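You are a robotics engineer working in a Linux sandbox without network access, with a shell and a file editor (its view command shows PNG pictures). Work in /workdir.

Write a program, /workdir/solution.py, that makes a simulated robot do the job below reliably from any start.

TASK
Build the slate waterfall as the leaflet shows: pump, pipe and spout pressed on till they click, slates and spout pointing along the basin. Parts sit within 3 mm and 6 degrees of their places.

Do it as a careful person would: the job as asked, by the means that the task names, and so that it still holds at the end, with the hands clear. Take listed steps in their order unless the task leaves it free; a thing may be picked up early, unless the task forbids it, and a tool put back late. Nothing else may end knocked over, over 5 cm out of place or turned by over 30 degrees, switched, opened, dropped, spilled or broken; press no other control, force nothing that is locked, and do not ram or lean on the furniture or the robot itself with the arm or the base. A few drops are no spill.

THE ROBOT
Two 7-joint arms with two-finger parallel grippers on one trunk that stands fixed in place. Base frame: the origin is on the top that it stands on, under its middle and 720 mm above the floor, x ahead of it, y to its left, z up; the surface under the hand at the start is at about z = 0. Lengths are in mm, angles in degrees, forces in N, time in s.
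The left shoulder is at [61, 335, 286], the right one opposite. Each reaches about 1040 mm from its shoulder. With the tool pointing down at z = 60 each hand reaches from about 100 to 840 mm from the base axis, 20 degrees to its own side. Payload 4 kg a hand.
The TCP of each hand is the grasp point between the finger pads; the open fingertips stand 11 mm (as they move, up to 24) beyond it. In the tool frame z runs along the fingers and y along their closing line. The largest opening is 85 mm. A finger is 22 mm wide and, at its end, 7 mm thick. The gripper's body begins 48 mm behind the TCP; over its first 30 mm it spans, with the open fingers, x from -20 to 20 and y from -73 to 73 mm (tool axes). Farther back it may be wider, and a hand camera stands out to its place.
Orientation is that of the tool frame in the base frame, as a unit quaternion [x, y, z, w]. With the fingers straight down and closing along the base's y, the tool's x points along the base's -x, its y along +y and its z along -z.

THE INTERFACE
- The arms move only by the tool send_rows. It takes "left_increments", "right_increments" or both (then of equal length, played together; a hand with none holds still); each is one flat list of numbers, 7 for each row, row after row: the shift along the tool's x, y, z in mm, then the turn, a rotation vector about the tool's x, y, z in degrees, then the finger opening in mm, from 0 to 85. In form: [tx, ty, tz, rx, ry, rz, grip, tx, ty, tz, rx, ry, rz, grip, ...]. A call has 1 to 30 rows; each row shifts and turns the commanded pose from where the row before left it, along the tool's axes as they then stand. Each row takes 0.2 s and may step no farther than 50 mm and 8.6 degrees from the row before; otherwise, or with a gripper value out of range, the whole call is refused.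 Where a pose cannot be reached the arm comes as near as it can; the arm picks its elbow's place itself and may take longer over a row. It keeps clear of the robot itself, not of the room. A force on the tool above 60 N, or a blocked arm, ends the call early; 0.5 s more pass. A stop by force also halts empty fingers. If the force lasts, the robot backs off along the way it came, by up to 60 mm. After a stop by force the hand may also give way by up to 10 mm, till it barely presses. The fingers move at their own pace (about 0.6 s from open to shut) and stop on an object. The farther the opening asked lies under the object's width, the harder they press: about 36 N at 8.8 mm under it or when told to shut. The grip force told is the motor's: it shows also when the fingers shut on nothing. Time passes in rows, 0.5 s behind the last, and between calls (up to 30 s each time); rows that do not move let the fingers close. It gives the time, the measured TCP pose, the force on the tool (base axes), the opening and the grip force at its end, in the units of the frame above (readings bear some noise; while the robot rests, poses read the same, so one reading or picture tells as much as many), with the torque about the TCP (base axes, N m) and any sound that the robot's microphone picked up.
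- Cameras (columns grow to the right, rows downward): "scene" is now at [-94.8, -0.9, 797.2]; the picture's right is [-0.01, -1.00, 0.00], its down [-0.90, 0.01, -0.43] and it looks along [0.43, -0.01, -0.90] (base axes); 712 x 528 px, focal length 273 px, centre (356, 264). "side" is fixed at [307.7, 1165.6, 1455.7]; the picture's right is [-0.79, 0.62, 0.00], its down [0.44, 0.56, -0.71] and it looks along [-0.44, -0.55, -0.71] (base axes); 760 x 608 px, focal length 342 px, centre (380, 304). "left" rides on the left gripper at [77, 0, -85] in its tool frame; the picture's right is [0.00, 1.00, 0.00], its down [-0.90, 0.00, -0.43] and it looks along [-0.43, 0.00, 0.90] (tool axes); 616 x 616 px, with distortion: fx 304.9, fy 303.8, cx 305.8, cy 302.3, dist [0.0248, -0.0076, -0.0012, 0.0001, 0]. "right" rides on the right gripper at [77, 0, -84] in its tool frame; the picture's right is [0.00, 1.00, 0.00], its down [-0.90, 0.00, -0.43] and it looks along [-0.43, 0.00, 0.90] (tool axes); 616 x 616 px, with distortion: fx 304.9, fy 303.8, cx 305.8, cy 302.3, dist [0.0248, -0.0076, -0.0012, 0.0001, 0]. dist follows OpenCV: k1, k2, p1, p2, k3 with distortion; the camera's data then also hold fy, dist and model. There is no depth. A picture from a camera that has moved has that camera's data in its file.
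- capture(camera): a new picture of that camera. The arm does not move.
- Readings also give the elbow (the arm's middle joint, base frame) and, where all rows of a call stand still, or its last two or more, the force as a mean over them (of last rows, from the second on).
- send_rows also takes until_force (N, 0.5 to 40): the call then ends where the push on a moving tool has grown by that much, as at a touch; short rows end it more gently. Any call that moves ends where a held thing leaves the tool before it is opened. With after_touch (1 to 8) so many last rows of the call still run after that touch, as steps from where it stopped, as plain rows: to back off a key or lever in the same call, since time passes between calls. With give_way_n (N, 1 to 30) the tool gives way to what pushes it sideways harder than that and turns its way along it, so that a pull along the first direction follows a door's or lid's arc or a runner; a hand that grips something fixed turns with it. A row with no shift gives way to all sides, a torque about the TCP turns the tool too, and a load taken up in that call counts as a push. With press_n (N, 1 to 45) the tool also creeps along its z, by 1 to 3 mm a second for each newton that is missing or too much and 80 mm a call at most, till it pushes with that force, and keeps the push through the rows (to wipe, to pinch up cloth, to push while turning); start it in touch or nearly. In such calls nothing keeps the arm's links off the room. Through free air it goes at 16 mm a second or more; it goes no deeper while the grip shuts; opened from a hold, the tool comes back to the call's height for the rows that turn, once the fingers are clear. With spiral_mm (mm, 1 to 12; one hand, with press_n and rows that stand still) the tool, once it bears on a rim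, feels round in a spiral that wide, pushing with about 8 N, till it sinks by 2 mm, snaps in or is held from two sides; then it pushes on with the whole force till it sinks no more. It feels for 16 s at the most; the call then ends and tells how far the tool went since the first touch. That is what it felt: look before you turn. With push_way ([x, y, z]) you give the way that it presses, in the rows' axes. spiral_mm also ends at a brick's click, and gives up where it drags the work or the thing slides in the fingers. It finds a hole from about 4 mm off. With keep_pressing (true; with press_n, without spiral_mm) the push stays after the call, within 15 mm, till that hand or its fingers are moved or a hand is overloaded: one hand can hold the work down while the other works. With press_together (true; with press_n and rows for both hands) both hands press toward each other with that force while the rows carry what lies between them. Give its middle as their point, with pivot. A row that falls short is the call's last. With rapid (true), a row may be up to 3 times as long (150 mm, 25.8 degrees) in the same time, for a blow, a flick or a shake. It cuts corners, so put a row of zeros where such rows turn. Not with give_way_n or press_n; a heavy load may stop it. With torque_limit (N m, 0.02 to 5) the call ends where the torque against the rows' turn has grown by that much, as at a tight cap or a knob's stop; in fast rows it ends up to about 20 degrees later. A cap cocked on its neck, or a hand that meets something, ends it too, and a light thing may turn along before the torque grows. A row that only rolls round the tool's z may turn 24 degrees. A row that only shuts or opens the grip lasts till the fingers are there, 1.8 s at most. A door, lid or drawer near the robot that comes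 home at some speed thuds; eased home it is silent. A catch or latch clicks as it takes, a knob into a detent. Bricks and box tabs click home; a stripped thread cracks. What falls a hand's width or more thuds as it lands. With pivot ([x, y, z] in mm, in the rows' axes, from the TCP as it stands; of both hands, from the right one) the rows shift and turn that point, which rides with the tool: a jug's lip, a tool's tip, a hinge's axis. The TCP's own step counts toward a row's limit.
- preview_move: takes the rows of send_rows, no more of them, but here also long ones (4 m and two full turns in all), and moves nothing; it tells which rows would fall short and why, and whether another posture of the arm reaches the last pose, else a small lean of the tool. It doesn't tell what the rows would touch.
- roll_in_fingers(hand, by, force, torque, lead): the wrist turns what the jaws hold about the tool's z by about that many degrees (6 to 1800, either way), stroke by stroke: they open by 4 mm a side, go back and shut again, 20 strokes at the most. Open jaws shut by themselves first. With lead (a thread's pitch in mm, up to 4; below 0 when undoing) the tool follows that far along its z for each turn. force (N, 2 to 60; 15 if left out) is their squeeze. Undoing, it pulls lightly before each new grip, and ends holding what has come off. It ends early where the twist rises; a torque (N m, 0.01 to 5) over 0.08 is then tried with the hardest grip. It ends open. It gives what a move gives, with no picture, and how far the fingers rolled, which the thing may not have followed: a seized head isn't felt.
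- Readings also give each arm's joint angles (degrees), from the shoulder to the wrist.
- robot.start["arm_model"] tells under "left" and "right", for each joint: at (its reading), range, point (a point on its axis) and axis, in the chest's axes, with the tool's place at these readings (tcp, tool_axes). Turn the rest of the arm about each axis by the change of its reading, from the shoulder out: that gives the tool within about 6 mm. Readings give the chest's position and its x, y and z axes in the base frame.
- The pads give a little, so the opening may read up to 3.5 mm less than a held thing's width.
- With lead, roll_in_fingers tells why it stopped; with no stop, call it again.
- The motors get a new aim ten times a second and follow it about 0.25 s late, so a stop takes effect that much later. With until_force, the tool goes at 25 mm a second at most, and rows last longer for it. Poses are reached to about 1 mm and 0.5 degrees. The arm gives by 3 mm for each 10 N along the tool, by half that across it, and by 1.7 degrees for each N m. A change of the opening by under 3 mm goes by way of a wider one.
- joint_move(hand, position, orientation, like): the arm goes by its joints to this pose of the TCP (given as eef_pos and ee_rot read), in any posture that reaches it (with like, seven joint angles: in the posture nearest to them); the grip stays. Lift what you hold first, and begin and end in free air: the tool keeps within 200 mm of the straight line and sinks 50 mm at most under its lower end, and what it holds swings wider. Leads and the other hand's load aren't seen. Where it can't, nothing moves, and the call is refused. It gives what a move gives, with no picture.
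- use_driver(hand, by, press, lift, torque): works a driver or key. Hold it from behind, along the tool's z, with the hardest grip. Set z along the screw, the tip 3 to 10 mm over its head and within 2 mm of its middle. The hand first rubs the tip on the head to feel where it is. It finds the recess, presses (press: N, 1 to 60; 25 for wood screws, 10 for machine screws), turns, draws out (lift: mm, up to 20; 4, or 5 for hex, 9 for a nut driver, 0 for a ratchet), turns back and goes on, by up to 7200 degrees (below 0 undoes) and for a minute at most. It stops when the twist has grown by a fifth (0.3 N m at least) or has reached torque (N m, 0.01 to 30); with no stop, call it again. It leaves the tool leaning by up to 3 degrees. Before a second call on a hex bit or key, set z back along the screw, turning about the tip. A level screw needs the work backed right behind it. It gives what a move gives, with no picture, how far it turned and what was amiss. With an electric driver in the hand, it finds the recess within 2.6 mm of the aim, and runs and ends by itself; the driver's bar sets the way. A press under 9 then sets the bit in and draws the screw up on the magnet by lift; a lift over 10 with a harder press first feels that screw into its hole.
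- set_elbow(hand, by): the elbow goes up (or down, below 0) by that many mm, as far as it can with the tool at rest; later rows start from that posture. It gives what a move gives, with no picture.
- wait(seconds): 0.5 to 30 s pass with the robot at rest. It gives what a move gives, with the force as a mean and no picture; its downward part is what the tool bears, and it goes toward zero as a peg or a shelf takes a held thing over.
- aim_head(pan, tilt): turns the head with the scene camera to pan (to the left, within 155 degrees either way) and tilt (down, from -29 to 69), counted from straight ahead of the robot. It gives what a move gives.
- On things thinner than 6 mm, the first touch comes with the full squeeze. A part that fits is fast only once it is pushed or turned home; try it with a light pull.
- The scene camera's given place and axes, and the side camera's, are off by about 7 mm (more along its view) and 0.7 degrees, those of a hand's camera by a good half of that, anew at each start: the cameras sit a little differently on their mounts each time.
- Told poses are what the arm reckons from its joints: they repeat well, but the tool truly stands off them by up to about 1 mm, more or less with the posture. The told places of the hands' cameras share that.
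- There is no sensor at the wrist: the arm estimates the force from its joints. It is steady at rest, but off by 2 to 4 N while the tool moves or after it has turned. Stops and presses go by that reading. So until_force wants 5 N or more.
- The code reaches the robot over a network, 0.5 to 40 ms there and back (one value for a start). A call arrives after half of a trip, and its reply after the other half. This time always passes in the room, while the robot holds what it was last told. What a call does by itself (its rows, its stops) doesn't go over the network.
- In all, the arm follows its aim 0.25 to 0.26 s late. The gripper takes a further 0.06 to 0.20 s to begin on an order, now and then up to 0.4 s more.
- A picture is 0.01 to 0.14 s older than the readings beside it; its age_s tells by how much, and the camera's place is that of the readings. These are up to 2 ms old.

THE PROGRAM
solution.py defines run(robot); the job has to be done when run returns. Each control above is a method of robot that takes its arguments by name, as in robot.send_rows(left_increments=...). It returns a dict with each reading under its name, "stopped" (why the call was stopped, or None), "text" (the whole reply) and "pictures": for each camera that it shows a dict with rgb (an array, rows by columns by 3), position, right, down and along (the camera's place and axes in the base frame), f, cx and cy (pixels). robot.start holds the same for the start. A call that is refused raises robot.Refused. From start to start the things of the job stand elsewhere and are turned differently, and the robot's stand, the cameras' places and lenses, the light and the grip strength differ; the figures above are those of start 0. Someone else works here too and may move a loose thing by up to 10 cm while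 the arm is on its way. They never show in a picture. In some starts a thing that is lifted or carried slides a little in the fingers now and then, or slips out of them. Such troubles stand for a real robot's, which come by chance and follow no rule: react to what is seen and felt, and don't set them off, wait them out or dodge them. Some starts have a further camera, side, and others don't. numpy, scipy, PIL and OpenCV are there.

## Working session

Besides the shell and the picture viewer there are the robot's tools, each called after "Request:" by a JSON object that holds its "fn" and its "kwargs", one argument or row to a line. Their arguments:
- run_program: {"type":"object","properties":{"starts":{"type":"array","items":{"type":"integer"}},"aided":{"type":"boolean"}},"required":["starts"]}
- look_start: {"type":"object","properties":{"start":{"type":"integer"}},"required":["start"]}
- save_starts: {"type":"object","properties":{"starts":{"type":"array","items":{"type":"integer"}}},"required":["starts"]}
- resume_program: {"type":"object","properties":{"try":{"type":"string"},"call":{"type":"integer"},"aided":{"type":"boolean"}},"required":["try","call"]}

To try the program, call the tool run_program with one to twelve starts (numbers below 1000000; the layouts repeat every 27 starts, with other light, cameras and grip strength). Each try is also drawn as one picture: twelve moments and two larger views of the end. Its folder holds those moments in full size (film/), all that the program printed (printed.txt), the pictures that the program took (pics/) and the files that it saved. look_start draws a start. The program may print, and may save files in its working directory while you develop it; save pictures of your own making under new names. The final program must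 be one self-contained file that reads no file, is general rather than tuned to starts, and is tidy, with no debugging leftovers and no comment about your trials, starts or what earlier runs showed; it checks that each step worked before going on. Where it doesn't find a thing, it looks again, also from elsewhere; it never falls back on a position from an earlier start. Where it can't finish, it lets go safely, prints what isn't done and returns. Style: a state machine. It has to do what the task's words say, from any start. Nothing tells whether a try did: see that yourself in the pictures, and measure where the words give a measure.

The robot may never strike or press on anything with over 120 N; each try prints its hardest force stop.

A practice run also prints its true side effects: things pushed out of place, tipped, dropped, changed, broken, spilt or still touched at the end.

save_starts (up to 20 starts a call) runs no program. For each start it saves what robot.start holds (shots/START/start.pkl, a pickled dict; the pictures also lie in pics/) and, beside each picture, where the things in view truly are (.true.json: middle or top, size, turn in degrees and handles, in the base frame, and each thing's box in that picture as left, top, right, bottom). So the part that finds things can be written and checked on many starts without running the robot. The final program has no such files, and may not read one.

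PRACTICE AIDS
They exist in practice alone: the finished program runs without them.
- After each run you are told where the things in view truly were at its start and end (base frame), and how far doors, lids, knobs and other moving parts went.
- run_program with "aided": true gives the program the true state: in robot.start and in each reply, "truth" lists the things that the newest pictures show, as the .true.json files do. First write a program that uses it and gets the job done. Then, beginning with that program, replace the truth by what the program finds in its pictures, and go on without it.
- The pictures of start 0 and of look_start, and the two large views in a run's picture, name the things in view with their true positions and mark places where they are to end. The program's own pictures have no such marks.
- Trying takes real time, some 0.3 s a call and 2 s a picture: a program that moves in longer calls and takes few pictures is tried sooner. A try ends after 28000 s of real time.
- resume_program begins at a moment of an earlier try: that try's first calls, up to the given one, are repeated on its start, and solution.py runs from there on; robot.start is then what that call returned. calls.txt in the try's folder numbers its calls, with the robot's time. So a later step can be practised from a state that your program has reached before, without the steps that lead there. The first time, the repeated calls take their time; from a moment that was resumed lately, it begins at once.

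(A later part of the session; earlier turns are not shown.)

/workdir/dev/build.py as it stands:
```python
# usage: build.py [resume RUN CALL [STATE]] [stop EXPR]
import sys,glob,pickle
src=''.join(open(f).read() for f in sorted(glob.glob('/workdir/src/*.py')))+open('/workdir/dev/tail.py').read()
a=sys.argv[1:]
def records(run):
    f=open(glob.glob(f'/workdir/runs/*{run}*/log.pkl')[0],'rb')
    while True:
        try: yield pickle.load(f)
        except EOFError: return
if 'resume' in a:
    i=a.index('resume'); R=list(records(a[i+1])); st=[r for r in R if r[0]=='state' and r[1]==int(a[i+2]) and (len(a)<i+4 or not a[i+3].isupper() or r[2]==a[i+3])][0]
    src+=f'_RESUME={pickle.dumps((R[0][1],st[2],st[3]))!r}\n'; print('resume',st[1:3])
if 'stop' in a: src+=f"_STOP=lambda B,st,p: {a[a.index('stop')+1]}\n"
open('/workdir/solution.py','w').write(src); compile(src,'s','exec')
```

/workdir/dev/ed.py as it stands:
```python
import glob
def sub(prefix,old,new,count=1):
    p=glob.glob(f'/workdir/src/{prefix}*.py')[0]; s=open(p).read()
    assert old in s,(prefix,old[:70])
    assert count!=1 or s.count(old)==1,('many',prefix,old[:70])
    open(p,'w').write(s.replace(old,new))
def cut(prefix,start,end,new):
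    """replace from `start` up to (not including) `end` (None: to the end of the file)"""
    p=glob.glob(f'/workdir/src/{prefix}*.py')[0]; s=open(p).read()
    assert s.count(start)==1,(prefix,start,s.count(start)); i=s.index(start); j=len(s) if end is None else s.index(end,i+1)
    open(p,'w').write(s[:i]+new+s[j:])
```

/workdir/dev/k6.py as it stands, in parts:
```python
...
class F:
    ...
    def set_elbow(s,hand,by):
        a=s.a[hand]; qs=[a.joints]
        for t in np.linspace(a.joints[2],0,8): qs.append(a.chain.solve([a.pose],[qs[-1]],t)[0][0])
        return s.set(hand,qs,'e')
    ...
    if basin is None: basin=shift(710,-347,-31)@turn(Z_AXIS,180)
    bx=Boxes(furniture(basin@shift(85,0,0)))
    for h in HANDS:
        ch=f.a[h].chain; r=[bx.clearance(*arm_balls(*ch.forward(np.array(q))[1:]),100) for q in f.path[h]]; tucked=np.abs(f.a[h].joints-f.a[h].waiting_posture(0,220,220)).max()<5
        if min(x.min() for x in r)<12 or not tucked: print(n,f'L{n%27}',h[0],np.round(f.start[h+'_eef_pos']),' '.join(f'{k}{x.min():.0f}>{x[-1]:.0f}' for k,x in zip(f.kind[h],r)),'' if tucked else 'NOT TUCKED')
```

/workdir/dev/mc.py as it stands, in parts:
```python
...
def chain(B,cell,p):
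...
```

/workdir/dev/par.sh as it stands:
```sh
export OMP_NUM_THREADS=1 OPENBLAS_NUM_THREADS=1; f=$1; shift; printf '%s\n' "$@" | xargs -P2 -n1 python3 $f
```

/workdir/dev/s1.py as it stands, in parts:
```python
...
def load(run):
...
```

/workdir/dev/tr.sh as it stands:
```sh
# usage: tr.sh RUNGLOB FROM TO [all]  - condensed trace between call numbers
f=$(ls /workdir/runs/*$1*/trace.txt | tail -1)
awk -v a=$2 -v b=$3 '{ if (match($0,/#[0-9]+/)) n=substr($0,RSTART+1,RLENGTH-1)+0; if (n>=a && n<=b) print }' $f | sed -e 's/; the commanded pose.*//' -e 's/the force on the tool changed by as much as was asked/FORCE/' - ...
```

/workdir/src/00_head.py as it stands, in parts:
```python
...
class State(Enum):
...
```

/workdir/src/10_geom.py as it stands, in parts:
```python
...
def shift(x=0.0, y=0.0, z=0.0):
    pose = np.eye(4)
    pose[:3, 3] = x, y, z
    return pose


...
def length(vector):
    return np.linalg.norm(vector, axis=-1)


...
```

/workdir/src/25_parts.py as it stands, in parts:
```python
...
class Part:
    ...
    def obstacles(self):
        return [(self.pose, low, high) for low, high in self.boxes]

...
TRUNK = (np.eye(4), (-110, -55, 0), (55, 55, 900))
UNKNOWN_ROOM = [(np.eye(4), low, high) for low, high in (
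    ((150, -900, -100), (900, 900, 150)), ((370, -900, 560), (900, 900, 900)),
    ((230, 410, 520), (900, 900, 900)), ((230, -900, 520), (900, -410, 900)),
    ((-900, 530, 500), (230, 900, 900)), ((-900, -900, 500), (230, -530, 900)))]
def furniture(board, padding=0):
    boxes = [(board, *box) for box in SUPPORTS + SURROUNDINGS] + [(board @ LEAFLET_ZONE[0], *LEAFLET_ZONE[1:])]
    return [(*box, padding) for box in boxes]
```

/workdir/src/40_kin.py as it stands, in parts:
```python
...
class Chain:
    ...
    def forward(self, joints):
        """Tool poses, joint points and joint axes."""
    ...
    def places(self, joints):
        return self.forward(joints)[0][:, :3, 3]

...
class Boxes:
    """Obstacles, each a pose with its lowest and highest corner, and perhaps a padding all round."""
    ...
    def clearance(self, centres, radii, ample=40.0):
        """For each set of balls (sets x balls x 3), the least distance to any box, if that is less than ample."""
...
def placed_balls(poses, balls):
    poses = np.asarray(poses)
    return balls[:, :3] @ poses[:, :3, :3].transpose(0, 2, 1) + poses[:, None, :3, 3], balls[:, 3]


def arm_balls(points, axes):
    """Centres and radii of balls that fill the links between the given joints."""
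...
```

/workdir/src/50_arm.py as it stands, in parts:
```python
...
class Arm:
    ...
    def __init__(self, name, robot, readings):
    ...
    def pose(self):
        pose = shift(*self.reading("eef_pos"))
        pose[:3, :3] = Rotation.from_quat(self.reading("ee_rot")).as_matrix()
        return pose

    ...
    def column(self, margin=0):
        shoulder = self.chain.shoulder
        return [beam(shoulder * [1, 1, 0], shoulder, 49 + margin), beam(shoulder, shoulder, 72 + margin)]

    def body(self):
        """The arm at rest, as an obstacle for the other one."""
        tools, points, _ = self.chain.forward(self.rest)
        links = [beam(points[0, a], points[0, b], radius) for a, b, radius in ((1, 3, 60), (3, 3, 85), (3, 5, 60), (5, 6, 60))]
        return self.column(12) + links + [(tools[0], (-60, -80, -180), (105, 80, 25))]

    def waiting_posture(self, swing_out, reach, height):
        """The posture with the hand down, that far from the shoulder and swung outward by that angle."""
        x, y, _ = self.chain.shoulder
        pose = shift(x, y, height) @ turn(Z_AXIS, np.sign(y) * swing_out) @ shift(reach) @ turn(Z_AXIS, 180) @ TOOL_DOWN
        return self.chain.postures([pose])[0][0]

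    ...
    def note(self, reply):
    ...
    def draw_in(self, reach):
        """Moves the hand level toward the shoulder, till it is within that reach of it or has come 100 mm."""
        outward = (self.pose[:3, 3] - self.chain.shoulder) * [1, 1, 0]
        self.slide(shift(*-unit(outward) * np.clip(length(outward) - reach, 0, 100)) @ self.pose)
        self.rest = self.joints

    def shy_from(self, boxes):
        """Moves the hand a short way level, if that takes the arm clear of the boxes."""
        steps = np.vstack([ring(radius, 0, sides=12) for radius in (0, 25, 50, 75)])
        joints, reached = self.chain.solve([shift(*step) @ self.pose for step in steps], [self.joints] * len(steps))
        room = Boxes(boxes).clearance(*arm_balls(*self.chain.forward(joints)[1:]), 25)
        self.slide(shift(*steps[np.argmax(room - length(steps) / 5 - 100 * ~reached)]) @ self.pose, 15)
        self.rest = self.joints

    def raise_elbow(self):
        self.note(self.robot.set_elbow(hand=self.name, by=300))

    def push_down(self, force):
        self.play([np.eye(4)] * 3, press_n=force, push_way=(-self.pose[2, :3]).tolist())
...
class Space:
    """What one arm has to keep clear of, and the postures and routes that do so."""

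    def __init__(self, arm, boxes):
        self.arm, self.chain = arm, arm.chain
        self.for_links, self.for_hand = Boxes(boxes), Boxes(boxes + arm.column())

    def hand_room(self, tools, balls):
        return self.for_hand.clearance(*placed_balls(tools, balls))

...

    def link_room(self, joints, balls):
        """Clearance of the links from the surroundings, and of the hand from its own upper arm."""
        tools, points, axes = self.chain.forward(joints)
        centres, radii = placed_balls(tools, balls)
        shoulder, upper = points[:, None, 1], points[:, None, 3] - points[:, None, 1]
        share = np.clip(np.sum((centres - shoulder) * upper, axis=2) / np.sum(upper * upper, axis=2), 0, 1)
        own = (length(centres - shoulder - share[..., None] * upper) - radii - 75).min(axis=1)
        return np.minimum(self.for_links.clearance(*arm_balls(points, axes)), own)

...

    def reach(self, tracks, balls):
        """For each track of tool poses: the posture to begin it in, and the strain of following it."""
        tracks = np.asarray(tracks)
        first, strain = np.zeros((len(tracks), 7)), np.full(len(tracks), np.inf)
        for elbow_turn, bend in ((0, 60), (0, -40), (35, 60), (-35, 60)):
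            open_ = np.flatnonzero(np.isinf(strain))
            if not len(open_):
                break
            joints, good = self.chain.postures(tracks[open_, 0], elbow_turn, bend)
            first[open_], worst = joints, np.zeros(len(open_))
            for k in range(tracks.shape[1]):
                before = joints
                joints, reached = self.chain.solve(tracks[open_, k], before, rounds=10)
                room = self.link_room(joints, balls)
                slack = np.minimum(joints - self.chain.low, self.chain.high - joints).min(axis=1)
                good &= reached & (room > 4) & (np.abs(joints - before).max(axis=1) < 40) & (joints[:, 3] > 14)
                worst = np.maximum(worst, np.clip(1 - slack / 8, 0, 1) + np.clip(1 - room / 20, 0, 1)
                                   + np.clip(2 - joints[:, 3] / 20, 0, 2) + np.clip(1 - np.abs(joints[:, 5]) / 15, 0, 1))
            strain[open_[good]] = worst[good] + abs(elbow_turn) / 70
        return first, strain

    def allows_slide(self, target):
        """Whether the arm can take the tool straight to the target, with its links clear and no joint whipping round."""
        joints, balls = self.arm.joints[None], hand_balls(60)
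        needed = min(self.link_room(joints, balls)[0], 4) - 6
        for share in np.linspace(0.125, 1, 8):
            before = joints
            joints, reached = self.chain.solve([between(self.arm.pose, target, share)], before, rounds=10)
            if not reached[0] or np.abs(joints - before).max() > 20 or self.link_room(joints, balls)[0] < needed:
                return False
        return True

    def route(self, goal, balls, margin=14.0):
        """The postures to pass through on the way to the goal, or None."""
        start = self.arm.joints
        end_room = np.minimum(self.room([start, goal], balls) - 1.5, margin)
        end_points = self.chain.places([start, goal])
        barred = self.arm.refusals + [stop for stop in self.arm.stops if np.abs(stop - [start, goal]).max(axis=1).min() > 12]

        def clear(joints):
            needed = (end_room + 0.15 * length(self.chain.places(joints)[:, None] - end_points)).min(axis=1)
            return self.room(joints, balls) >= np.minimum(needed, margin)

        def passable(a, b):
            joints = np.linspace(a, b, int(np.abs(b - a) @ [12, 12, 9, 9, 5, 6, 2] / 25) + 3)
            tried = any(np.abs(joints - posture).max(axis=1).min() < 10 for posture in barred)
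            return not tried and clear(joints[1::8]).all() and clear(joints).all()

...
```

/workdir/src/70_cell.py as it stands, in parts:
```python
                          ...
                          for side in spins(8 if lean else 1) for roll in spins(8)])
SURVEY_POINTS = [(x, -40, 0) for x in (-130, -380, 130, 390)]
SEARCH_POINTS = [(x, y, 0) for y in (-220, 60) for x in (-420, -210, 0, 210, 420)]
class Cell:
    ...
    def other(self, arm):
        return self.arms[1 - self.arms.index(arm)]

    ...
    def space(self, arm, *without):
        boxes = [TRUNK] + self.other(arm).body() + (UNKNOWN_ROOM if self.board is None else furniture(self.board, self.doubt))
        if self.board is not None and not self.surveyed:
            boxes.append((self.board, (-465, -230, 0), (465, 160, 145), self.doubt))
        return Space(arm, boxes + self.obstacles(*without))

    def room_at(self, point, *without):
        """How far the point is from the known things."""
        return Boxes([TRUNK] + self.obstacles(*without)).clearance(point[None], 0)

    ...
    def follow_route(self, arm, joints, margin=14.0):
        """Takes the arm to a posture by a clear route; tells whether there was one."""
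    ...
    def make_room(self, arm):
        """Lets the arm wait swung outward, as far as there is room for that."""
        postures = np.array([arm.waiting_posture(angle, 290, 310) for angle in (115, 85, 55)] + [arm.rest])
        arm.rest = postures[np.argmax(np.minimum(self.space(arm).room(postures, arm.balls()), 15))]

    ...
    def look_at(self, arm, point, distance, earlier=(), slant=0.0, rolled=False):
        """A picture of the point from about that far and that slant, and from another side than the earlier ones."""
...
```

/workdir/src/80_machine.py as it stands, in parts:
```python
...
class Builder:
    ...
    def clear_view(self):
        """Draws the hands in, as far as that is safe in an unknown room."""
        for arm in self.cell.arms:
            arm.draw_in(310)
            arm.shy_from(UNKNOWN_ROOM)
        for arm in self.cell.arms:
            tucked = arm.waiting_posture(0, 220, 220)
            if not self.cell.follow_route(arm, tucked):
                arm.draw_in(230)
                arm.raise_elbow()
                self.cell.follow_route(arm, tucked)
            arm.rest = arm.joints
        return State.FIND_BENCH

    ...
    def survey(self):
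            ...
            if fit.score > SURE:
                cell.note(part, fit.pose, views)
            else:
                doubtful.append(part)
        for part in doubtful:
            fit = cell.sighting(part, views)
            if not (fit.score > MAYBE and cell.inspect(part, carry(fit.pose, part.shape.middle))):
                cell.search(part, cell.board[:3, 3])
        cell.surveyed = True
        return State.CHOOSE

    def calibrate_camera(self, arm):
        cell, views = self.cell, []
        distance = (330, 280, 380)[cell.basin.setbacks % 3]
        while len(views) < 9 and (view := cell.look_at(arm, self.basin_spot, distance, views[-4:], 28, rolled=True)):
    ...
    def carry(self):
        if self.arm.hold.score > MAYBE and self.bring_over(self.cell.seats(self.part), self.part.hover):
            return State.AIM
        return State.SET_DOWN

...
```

```bash
cd /workdir/dev; python3 - <<'EOF'
from ed import *
sub('80','''            if not self.cell.follow_route(arm, tucked):
''','''            in_sight = length((arm.chain.places(tucked)[0] - arm.pose[:3, 3])[:2]) > 90
            if in_sight and not self.cell.follow_route(arm, tucked):
''')
sub('70','''        postures = np.array([arm.waiting_posture(angle, 290, 310) for angle in (115, 85, 55)] + [arm.rest])
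''','''        postures = np.array([arm.waiting_posture(*way) for way in WAITING_WAYS] + [arm.rest])
''')
sub('70','''SURVEY_POINTS = ''','''WAITING_WAYS = ((115, 290, 310), (85, 290, 310), (55, 290, 310), (0, 220, 220), (-20, 230, 220))
SURVEY_POINTS = ''')
sub('80','''        cell.surveyed = True
        return State.CHOOSE

    def calibrate_camera''','''        cell.surveyed = True
        for arm in arms:
            cell.make_room(arm)
        return State.CHOOSE

    def calibrate_camera''')
EOF
python3 - <<'EOF'
s=open('k6.py').read()
s=s.replace("    bx=Boxes(","""    c=B.cell; rng=np.random.default_rng(n); c.board=basin@shift(85,0,0)@shift(*rng.uniform(-12,12,3)); c.doubt=25; spot=carry(basin,(0,0,28)); c.look=lambda *a,**k:True
    arms=[a for a in c.arms if length(a.chain.shoulder-spot)<850]
    for a in arms:
        if len(arms)>1: c.make_room(c.other(a))
        try:
            if not c.look_at(a,spot,330,[],28,rolled=True): print(n,a.name,'NOT LOOKED')
        except Setback as e: print(n,'NOT',e)
    bx=Boxes(""")
open('k6.py','w').write(s)
EOF
bash par.sh k6.py $(ls ../shots | sort -n) | sed 's/NOT TUCKED/nt/' | grep -E "L(12|22|10|23|16|17) |NOT|j-|s-[0-9]*>-"
```

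```text
10 L10 l [320. 197. 369.] 0-7>-7 s-7>-6 s-6>18 j15>15 j13>48 j48>73 j69>100 j100>100 j100>100 nt
10 L10 r [ 374. -336.  182.] 011>11 s11>14 s14>50 j26>39 j39>100 j100>100 j100>100 j77>100 j59>65 nt
12 L12 r [ 318. -333.  258.] 025>25 s25>26 s26>51 j8>8 j6>47 j31>31 nt
16 L16 l [320. 330. 266.] 037>37 s37>37 s35>35 j35>100 j43>62 j62>100 nt
16 L16 r [ 506. -496.  239.] 0-25>-25 s-25>52 s9>9 j9>97 j89>100 j100>100 j100>100 j93>100 j44>49 nt
17 L17 l [326. 188. 294.] 037>37 s37>37 s37>81 j75>96 j72>72 j72>100 j100>100 j100>100 nt
17 L17 r [ 454. -594.  239.] 024>24 s24>100 s65>65 j43>99 j91>100 j100>100 j100>100 j100>100 j63>66 nt
20 L20 l [357. 290. 336.] 0-1>-1 s-1>-1 s-1>35 j33>33 j33>93 j74>74 j67>100 j100>100 nt
22 L22 r [ 289. -358.  309.] 00>0 s0>0 s0>43 j10>21 j21>64 j64>74 nt
23 L23 l [327. 186. 310.] 035>35 s35>35 s35>79 j72>95 j73>73 j65>100 j100>100 nt
23 L23 r [ 499. -336.  181.] 01>1 s1>23 s23>62 j51>100 j100>100 j100>100 j94>100 j43>49 nt
91 L10 l [314. 207. 369.] 0-3>-3 s-3>-3 s-3>20 j19>46 j46>74 j71>100 j100>100 j100>100 nt
91 L10 r [ 499. -335.  181.] 0-6>-6 s-13>0 s0>29 j13>100 j100>100 j100>100 j56>89 j40>49 nt
93 right NOT LOOKED
93 L12 r [ 311. -338.  246.] 021>21 s21>21 s21>34 nt
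97 L16 l [329. 321. 369.] 035>35 s35>35 s35>83 j83>100 j81>100 j100>100 nt
97 L16 r [376.   4. 240.] 00>0 s0>62 s62>76 j76>100 j100>100 j93>100 j100>100 j100>100 j95>100 j43>48 nt
103 L22 r [ 257. -382.  284.] 0-20>-20 s-21>-21 s-21>50 j27>92 j70>74 nt
104 L23 l [328. 186. 331.] 035>35 s35>35 s35>78 j70>95 j72>72 j65>100 j100>100 nt
104 L23 r [ 499. -335.  181.] 0-3>-3 s-3>22 s22>63 j43>43 j43>100 j100>100 j100>100 j95>100 j45>50 nt
118 L10 r [ 432. -609.  282.] 0-83>-83 s-83>-83 s-83>-81 j-81>-31 j-44>17 j17>40 nt
120 L12 r [ 276. -368.  284.] 0-7>-7 s-7>-7 s-7>42 j41>41 j39>39 j39>92 j70>74 nt
130 L22 r [ 210. -312.  261.] 064>64 s64>64 s64>64 j8>11 j11>79 j68>75 nt
131 L23 l [331. 179. 369.] 031>31 s31>32 s32>76 j63>95 j72>72 j72>100 j100>100 j100>100 nt
131 L23 r [ 499. -336.  181.] 0-7>-7 s-7>22 s22>64 j51>100 j100>100 j100>100 j95>100 j42>47 nt
157 L22 r [ 320. -331.  305.] 027>27 s27>27 s27>53 j52>52 j52>63 j61>83 j64>74 nt
145 L10 l [374. 335. 181.] 05>5 s5>5 s5>34 j27>37 j37>100 j56>61 j61>100 nt
145 L10 r [ 499. -336.  181.] 07>7 s1>4 s3>28 j18>45 j45>100 j100>100 j100>100 j75>100 j59>65 nt
174 L12 r [ 218. -307.  306.] 064>64 s64>64 s64>64 j15>16 j16>79 j67>74 nt
184 L22 r [ 219. -306.  229.] 065>65 s65>65 s65>65 j11>13 j13>76 j72>74 nt
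201 L12 r [ 288. -359.  302.] 0-1>-1 s-1>-1 s-1>42 j14>17 j17>91 j70>74 nt
211 L22 r [ 274. -369.  308.] 0-13>-13 s-13>-13 s-13>37 j37>55 j54>84 j65>74 nt
228 L12 r [ 226. -300.  273.] 066>66 s66>66 s66>66 j6>8 j8>77 j73>74 nt
238 L22 r [ 213. -310.  306.] 064>64 s64>64 s64>64 j-7>-4 j-4>78 j74>76 nt
255 L12 r [ 310. -340.  282.] 018>18 s18>19 s19>31 j30>30 j30>42 j42>91 j71>75 nt
265 L22 r [ 280. -365.  297.] 0-6>-6 s-6>-6 s-6>43 j19>22 j22>91 j70>74 nt
292 L22 r [ 238. -291.  227.] 071>71 s71>71 s71>71 j14>14 j14>64 j64>75 nt
282 right NOT LOOKED
282 L12 r [ 320. -330.  219.] 030>30 s30>30 s30>30 nt
309 L12 r [ 218. -306.  314.] 065>65 s65>65 s65>65 j17>18 j18>79 j67>75 nt
319 L22 r [ 272. -370.  302.] 0-14>-14 s-14>-14 s-14>36 j36>75 j61>79 j67>74 nt
336 L12 r [ 213. -310.  260.] 065>65 s65>65 s65>65 j9>12 j12>79 j67>74 nt
346 L22 r [ 260. -379.  286.] 0-20>-20 s-20>-20 s-20>28 j28>49 j46>79 j68>75 nt
363 L12 r [ 305. -345.  238.] 015>15 s14>14 s14>57 j57>59 j26>26 j25>91 j75>75 nt
390 L12 r [ 218. -307.  310.] 064>64 s64>64 s64>64 j-5>-2 j-2>77 j73>75 nt
373 right NOT LOOKED
373 L22 r [ 311. -339.  244.] 020>20 s20>20 s20>33 nt
400 L22 r [ 222. -304.  230.] 065>65 s65>66 s66>66 j21>23 j23>78 j67>74 nt
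417 L12 r [ 302. -347.  289.] 011>11 s11>11 s11>32 j31>31 j31>41 j41>91 j71>75 nt
```

```bash
cd /workdir/dev; python3 - <<'EOF'
import pickle
for n in (93,282,373,12,157,238,130,103,22,265,363,118,16,17,10,91,84,0):
    s=pickle.load(open(f'/workdir/shots/{n}/start.pkl','rb')); print(n,s['right_eef_pos'],s['right_joint angles'],s['right_elbow'])
print(s['arm_model']['right']['range'])
EOF
bash tr.sh 016_start93 0 16 all; grep -l set_e ../runs/01[2-6]*/trace.txt
```

```text
93 [311.0, -338.1, 246.5] [-106.1, -32.2, -67.5, 120.5, -30.6, 75.3, -129.2] [113.9, -107.1, 638.9]
282 [320.1, -330.0, 219.0] [-111.2, -37.2, -71.3, 122.9, -36.6, 74.3, -124.3] [145.0, -85.0, 617.2]
373 [311.2, -338.8, 243.7] [-106.2, -31.9, -67.9, 120.9, -30.6, 74.6, -129.4] [114.0, -108.9, 639.9]
12 [317.8, -332.6, 258.5] [-104.4, -31.1, -67.7, 118.0, -29.5, 76.8, -132.7] [106.1, -111.9, 642.9]
157 [319.8, -330.8, 305.0] [-102.6, -32.0, -61.9, 111.0, -28.0, 85.9, -133.0] [100.9, -106.0, 640.1]
238 [212.6, -310.0, 306.0] [-76.4, -36.7, -35.2, 122.0, -20.2, 89.4, -132.9] [-6.1, -83.7, 621.0]
130 [210.5, -311.7, 261.1] [-77.8, -36.4, -38.8, 129.6, -22.2, 81.0, -131.5] [0.1, -84.1, 621.9]
103 [256.7, -381.7, 283.5] [-82.4, -21.0, -44.9, 120.9, -15.2, 74.7, -136.6] [31.9, -177.9, 677.2]
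22 [288.6, -358.2, 308.8] [-95.9, -27.2, -54.5, 113.9, -22.0, 83.2, -132.7] [72.1, -134.0, 657.9]
265 [280.5, -365.0, 296.8] [-95.7, -26.8, -53.6, 116.6, -21.7, 80.7, -131.1] [71.0, -135.8, 659.0]
363 [304.7, -344.7, 237.8] [-105.4, -30.0, -68.2, 122.5, -29.2, 71.9, -129.9] [107.8, -119.9, 647.0]
118 [431.6, -609.4, 281.5] [-24.2, 22.9, 19.3, 83.3, -7.7, 75.1, -135.9] [208.9, -403.1, 672.9]
16 [505.7, -495.5, 239.4] [3.0, 28.3, 36.6, 86.8, -17.4, 70.7, -143.8] [263.0, -326.0, 654.9]
17 [454.3, -593.9, 239.1] [-16.0, 26.8, 27.4, 86.8, -12.8, 69.5, -134.6] [243.0, -388.8, 660.1]
10 [373.8, -335.5, 181.5] [-56.6, 30.8, -77.3, 119.2, 35.7, 58.8, 140.8] [167.0, -510.9, 649.8]
91 [499.1, -335.4, 181.4] [-33.3, 34.5, -50.5, 97.7, 29.8, 62.1, 153.3] [252.0, -465.0, 635.0]
84 [374.7, -31.2, 238.5] [-92.3, -50.6, -86.8, 92.5, -50.3, 90.8, -173.9] [61.9, -0.9, 548.1]
0 [313.9, -207.3, 273.0] [25.6, -1.0, 0.2, 114.2, 0.0, 66.7, 154.5] [56.1, -338.0, 707.0]
[[-175.0, 175.0], [-126.0, 126.0], [-175.0, 175.0], [2.0, 145.0], [-175.0, 175.0], [-117.0, 117.0], [-175.0, 175.0]]
CLEAR_VIEW basin #0 t=0
#1 s l  -> [310.4,29.7,229.1] F[0.6,-1.2,0.6] w85.3  
#2 s r  -> [311.0,-338.1,246.5] F[0.1,0.1,1.0] w85.3  
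#3 joint l  -> [268.3,117.6,230.9] F[3.1,-1.8,0.8] w85.3  
#4 joint l  -> [284.0,333.7,220.0] F[2.4,-1.7,1.3] w85.3  
#5 joint r  -> [348.4,-331.1,272.4] F[-0.8,0.6,1.2] w85.3  
#6 joint r  -> [274.7,-328.3,220.0] F[-2.0,0.7,3.3] w85.3  
FIND_BENCH basin #6 t=19
#7 pic 1 scene
SURVEY basin #7 t=19
#8 joint r  -> [528.8,-231.1,231.0] F[-1.7,0.7,0.0] w85.3  
#9 joint r  -> [607.5,-266.3,221.1] F[-2.1,2.0,1.6] w85.3  
#10 pic 2 right
#11 joint r  -> [602.9,-263.9,218.4] F[-3.1,0.8,0.7] w85.3  
#12 pic 3 right
#13 joint r  -> [630.6,-279.3,236.0] F[-0.8,1.1,1.5] w85.3  
#14 pic 4 right
#15 joint r  -> [602.3,-331.8,228.0] F[-0.4,0.1,1.4] w85.3  
#16 pic 5 right
../runs/014_start64/trace.txt
../runs/015_start64/trace.txt
```

```bash
cd /workdir/dev; python3 - <<'EOF'
from ed import *
sub('80','''            arm.shy_from(UNKNOWN_ROOM)
''','''            arm.shy_from(UNKNOWN_ROOM)
            arm.raise_elbow()
''')
sub('80','''                arm.raise_elbow()
''','')
sub('50','''        self.note(self.robot.set_elbow(hand=self.name, by=300))
''','''        self.note(self.robot.set_elbow(hand=self.name, by=300))
        self.rest = self.joints
''')
sub('50','''100 * ~reached)]) @ self.pose, 15)
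        self.rest = self.joints
''','''100 * ~reached)]) @ self.pose, 15)
''')
sub('50','''0, 100)) @ self.pose)
        self.rest = self.joints
''','''0, 100)) @ self.pose)
''')
cut('50','    def __init__(self, arm, boxes):','    def hand_room(','''    def __init__(self, arm, robot_boxes, boxes):
        self.arm, self.chain = arm, arm.chain
        self.robot, self.surroundings = Boxes(robot_boxes), Boxes(boxes)
        self.for_hand = Boxes(robot_boxes + boxes + arm.column())

''')
cut('50','    def link_room(self','    def reach(self','''    def link_rooms(self, joints, balls):
        """Clearance of the links from the surroundings, and of the links and the hand from the robot itself."""
        tools, points, axes = self.chain.forward(joints)
        centres, radii = placed_balls(tools, balls)
        shoulder, upper = points[:, None, 1], points[:, None, 3] - points[:, None, 1]
        share = np.clip(np.sum((centres - shoulder) * upper, axis=2) / np.sum(upper * upper, axis=2), 0, 1)
        own = (length(centres - shoulder - share[..., None] * upper) - radii - 75).min(axis=1)
        links = arm_balls(points, axes)
        return np.c_[self.surroundings.clearance(*links), np.minimum(self.robot.clearance(*links), own)]

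    def rooms(self, joints, balls):
        return np.c_[self.hand_room(self.chain.forward(joints)[0], balls), self.link_rooms(joints, balls)]

    def room(self, joints, balls):
        return self.rooms(joints, balls).min(axis=1)

''')
sub('50','room = self.link_room(joints, balls)','room = self.link_rooms(joints, balls).min(axis=1)')
sub('50','needed = min(self.link_room(joints, balls)[0], 4) - 6','needed = np.minimum(self.link_rooms(joints, balls), 4) - 6')
sub('50','self.link_room(joints, balls)[0] < needed:','np.any(self.link_rooms(joints, balls) < needed):')
sub('50','end_room = np.minimum(self.room([start, goal], balls) - 1.5, margin)','end_rooms = np.minimum(self.rooms([start, goal], balls) - 1.5, margin)')
cut('50','            needed = (end_room + 0.15','        def passable','''            away = length(self.chain.places(joints)[:, None] - end_points)
            needed = np.minimum((end_rooms + 0.15 * away[..., None]).min(axis=1), margin)
            return np.all(self.rooms(joints, balls) >= needed, axis=1)

''')
cut('70','        boxes = [TRUNK] + self.other(arm).body()','    def room_at','''        boxes = self.obstacles(*without) + (UNKNOWN_ROOM if self.board is None else furniture(self.board, self.doubt))
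        if self.board is not None and not self.surveyed:
            boxes.append((self.board, (-465, -230, 0), (465, 160, 145), self.doubt))
        return Space(arm, [TRUNK] + self.other(arm).body(), boxes)

''')
EOF
cd ..; python3 dev/build.py stop "st.name=='SURVEY' and (B.cell.make_room(B.cell.arms[0]) or True) and [B.cell.look_at(B.cell.arms[1],B.basin_spot,330,[],28,True) or print('NOT LOOKED')]"
```

```text
(no output)
```

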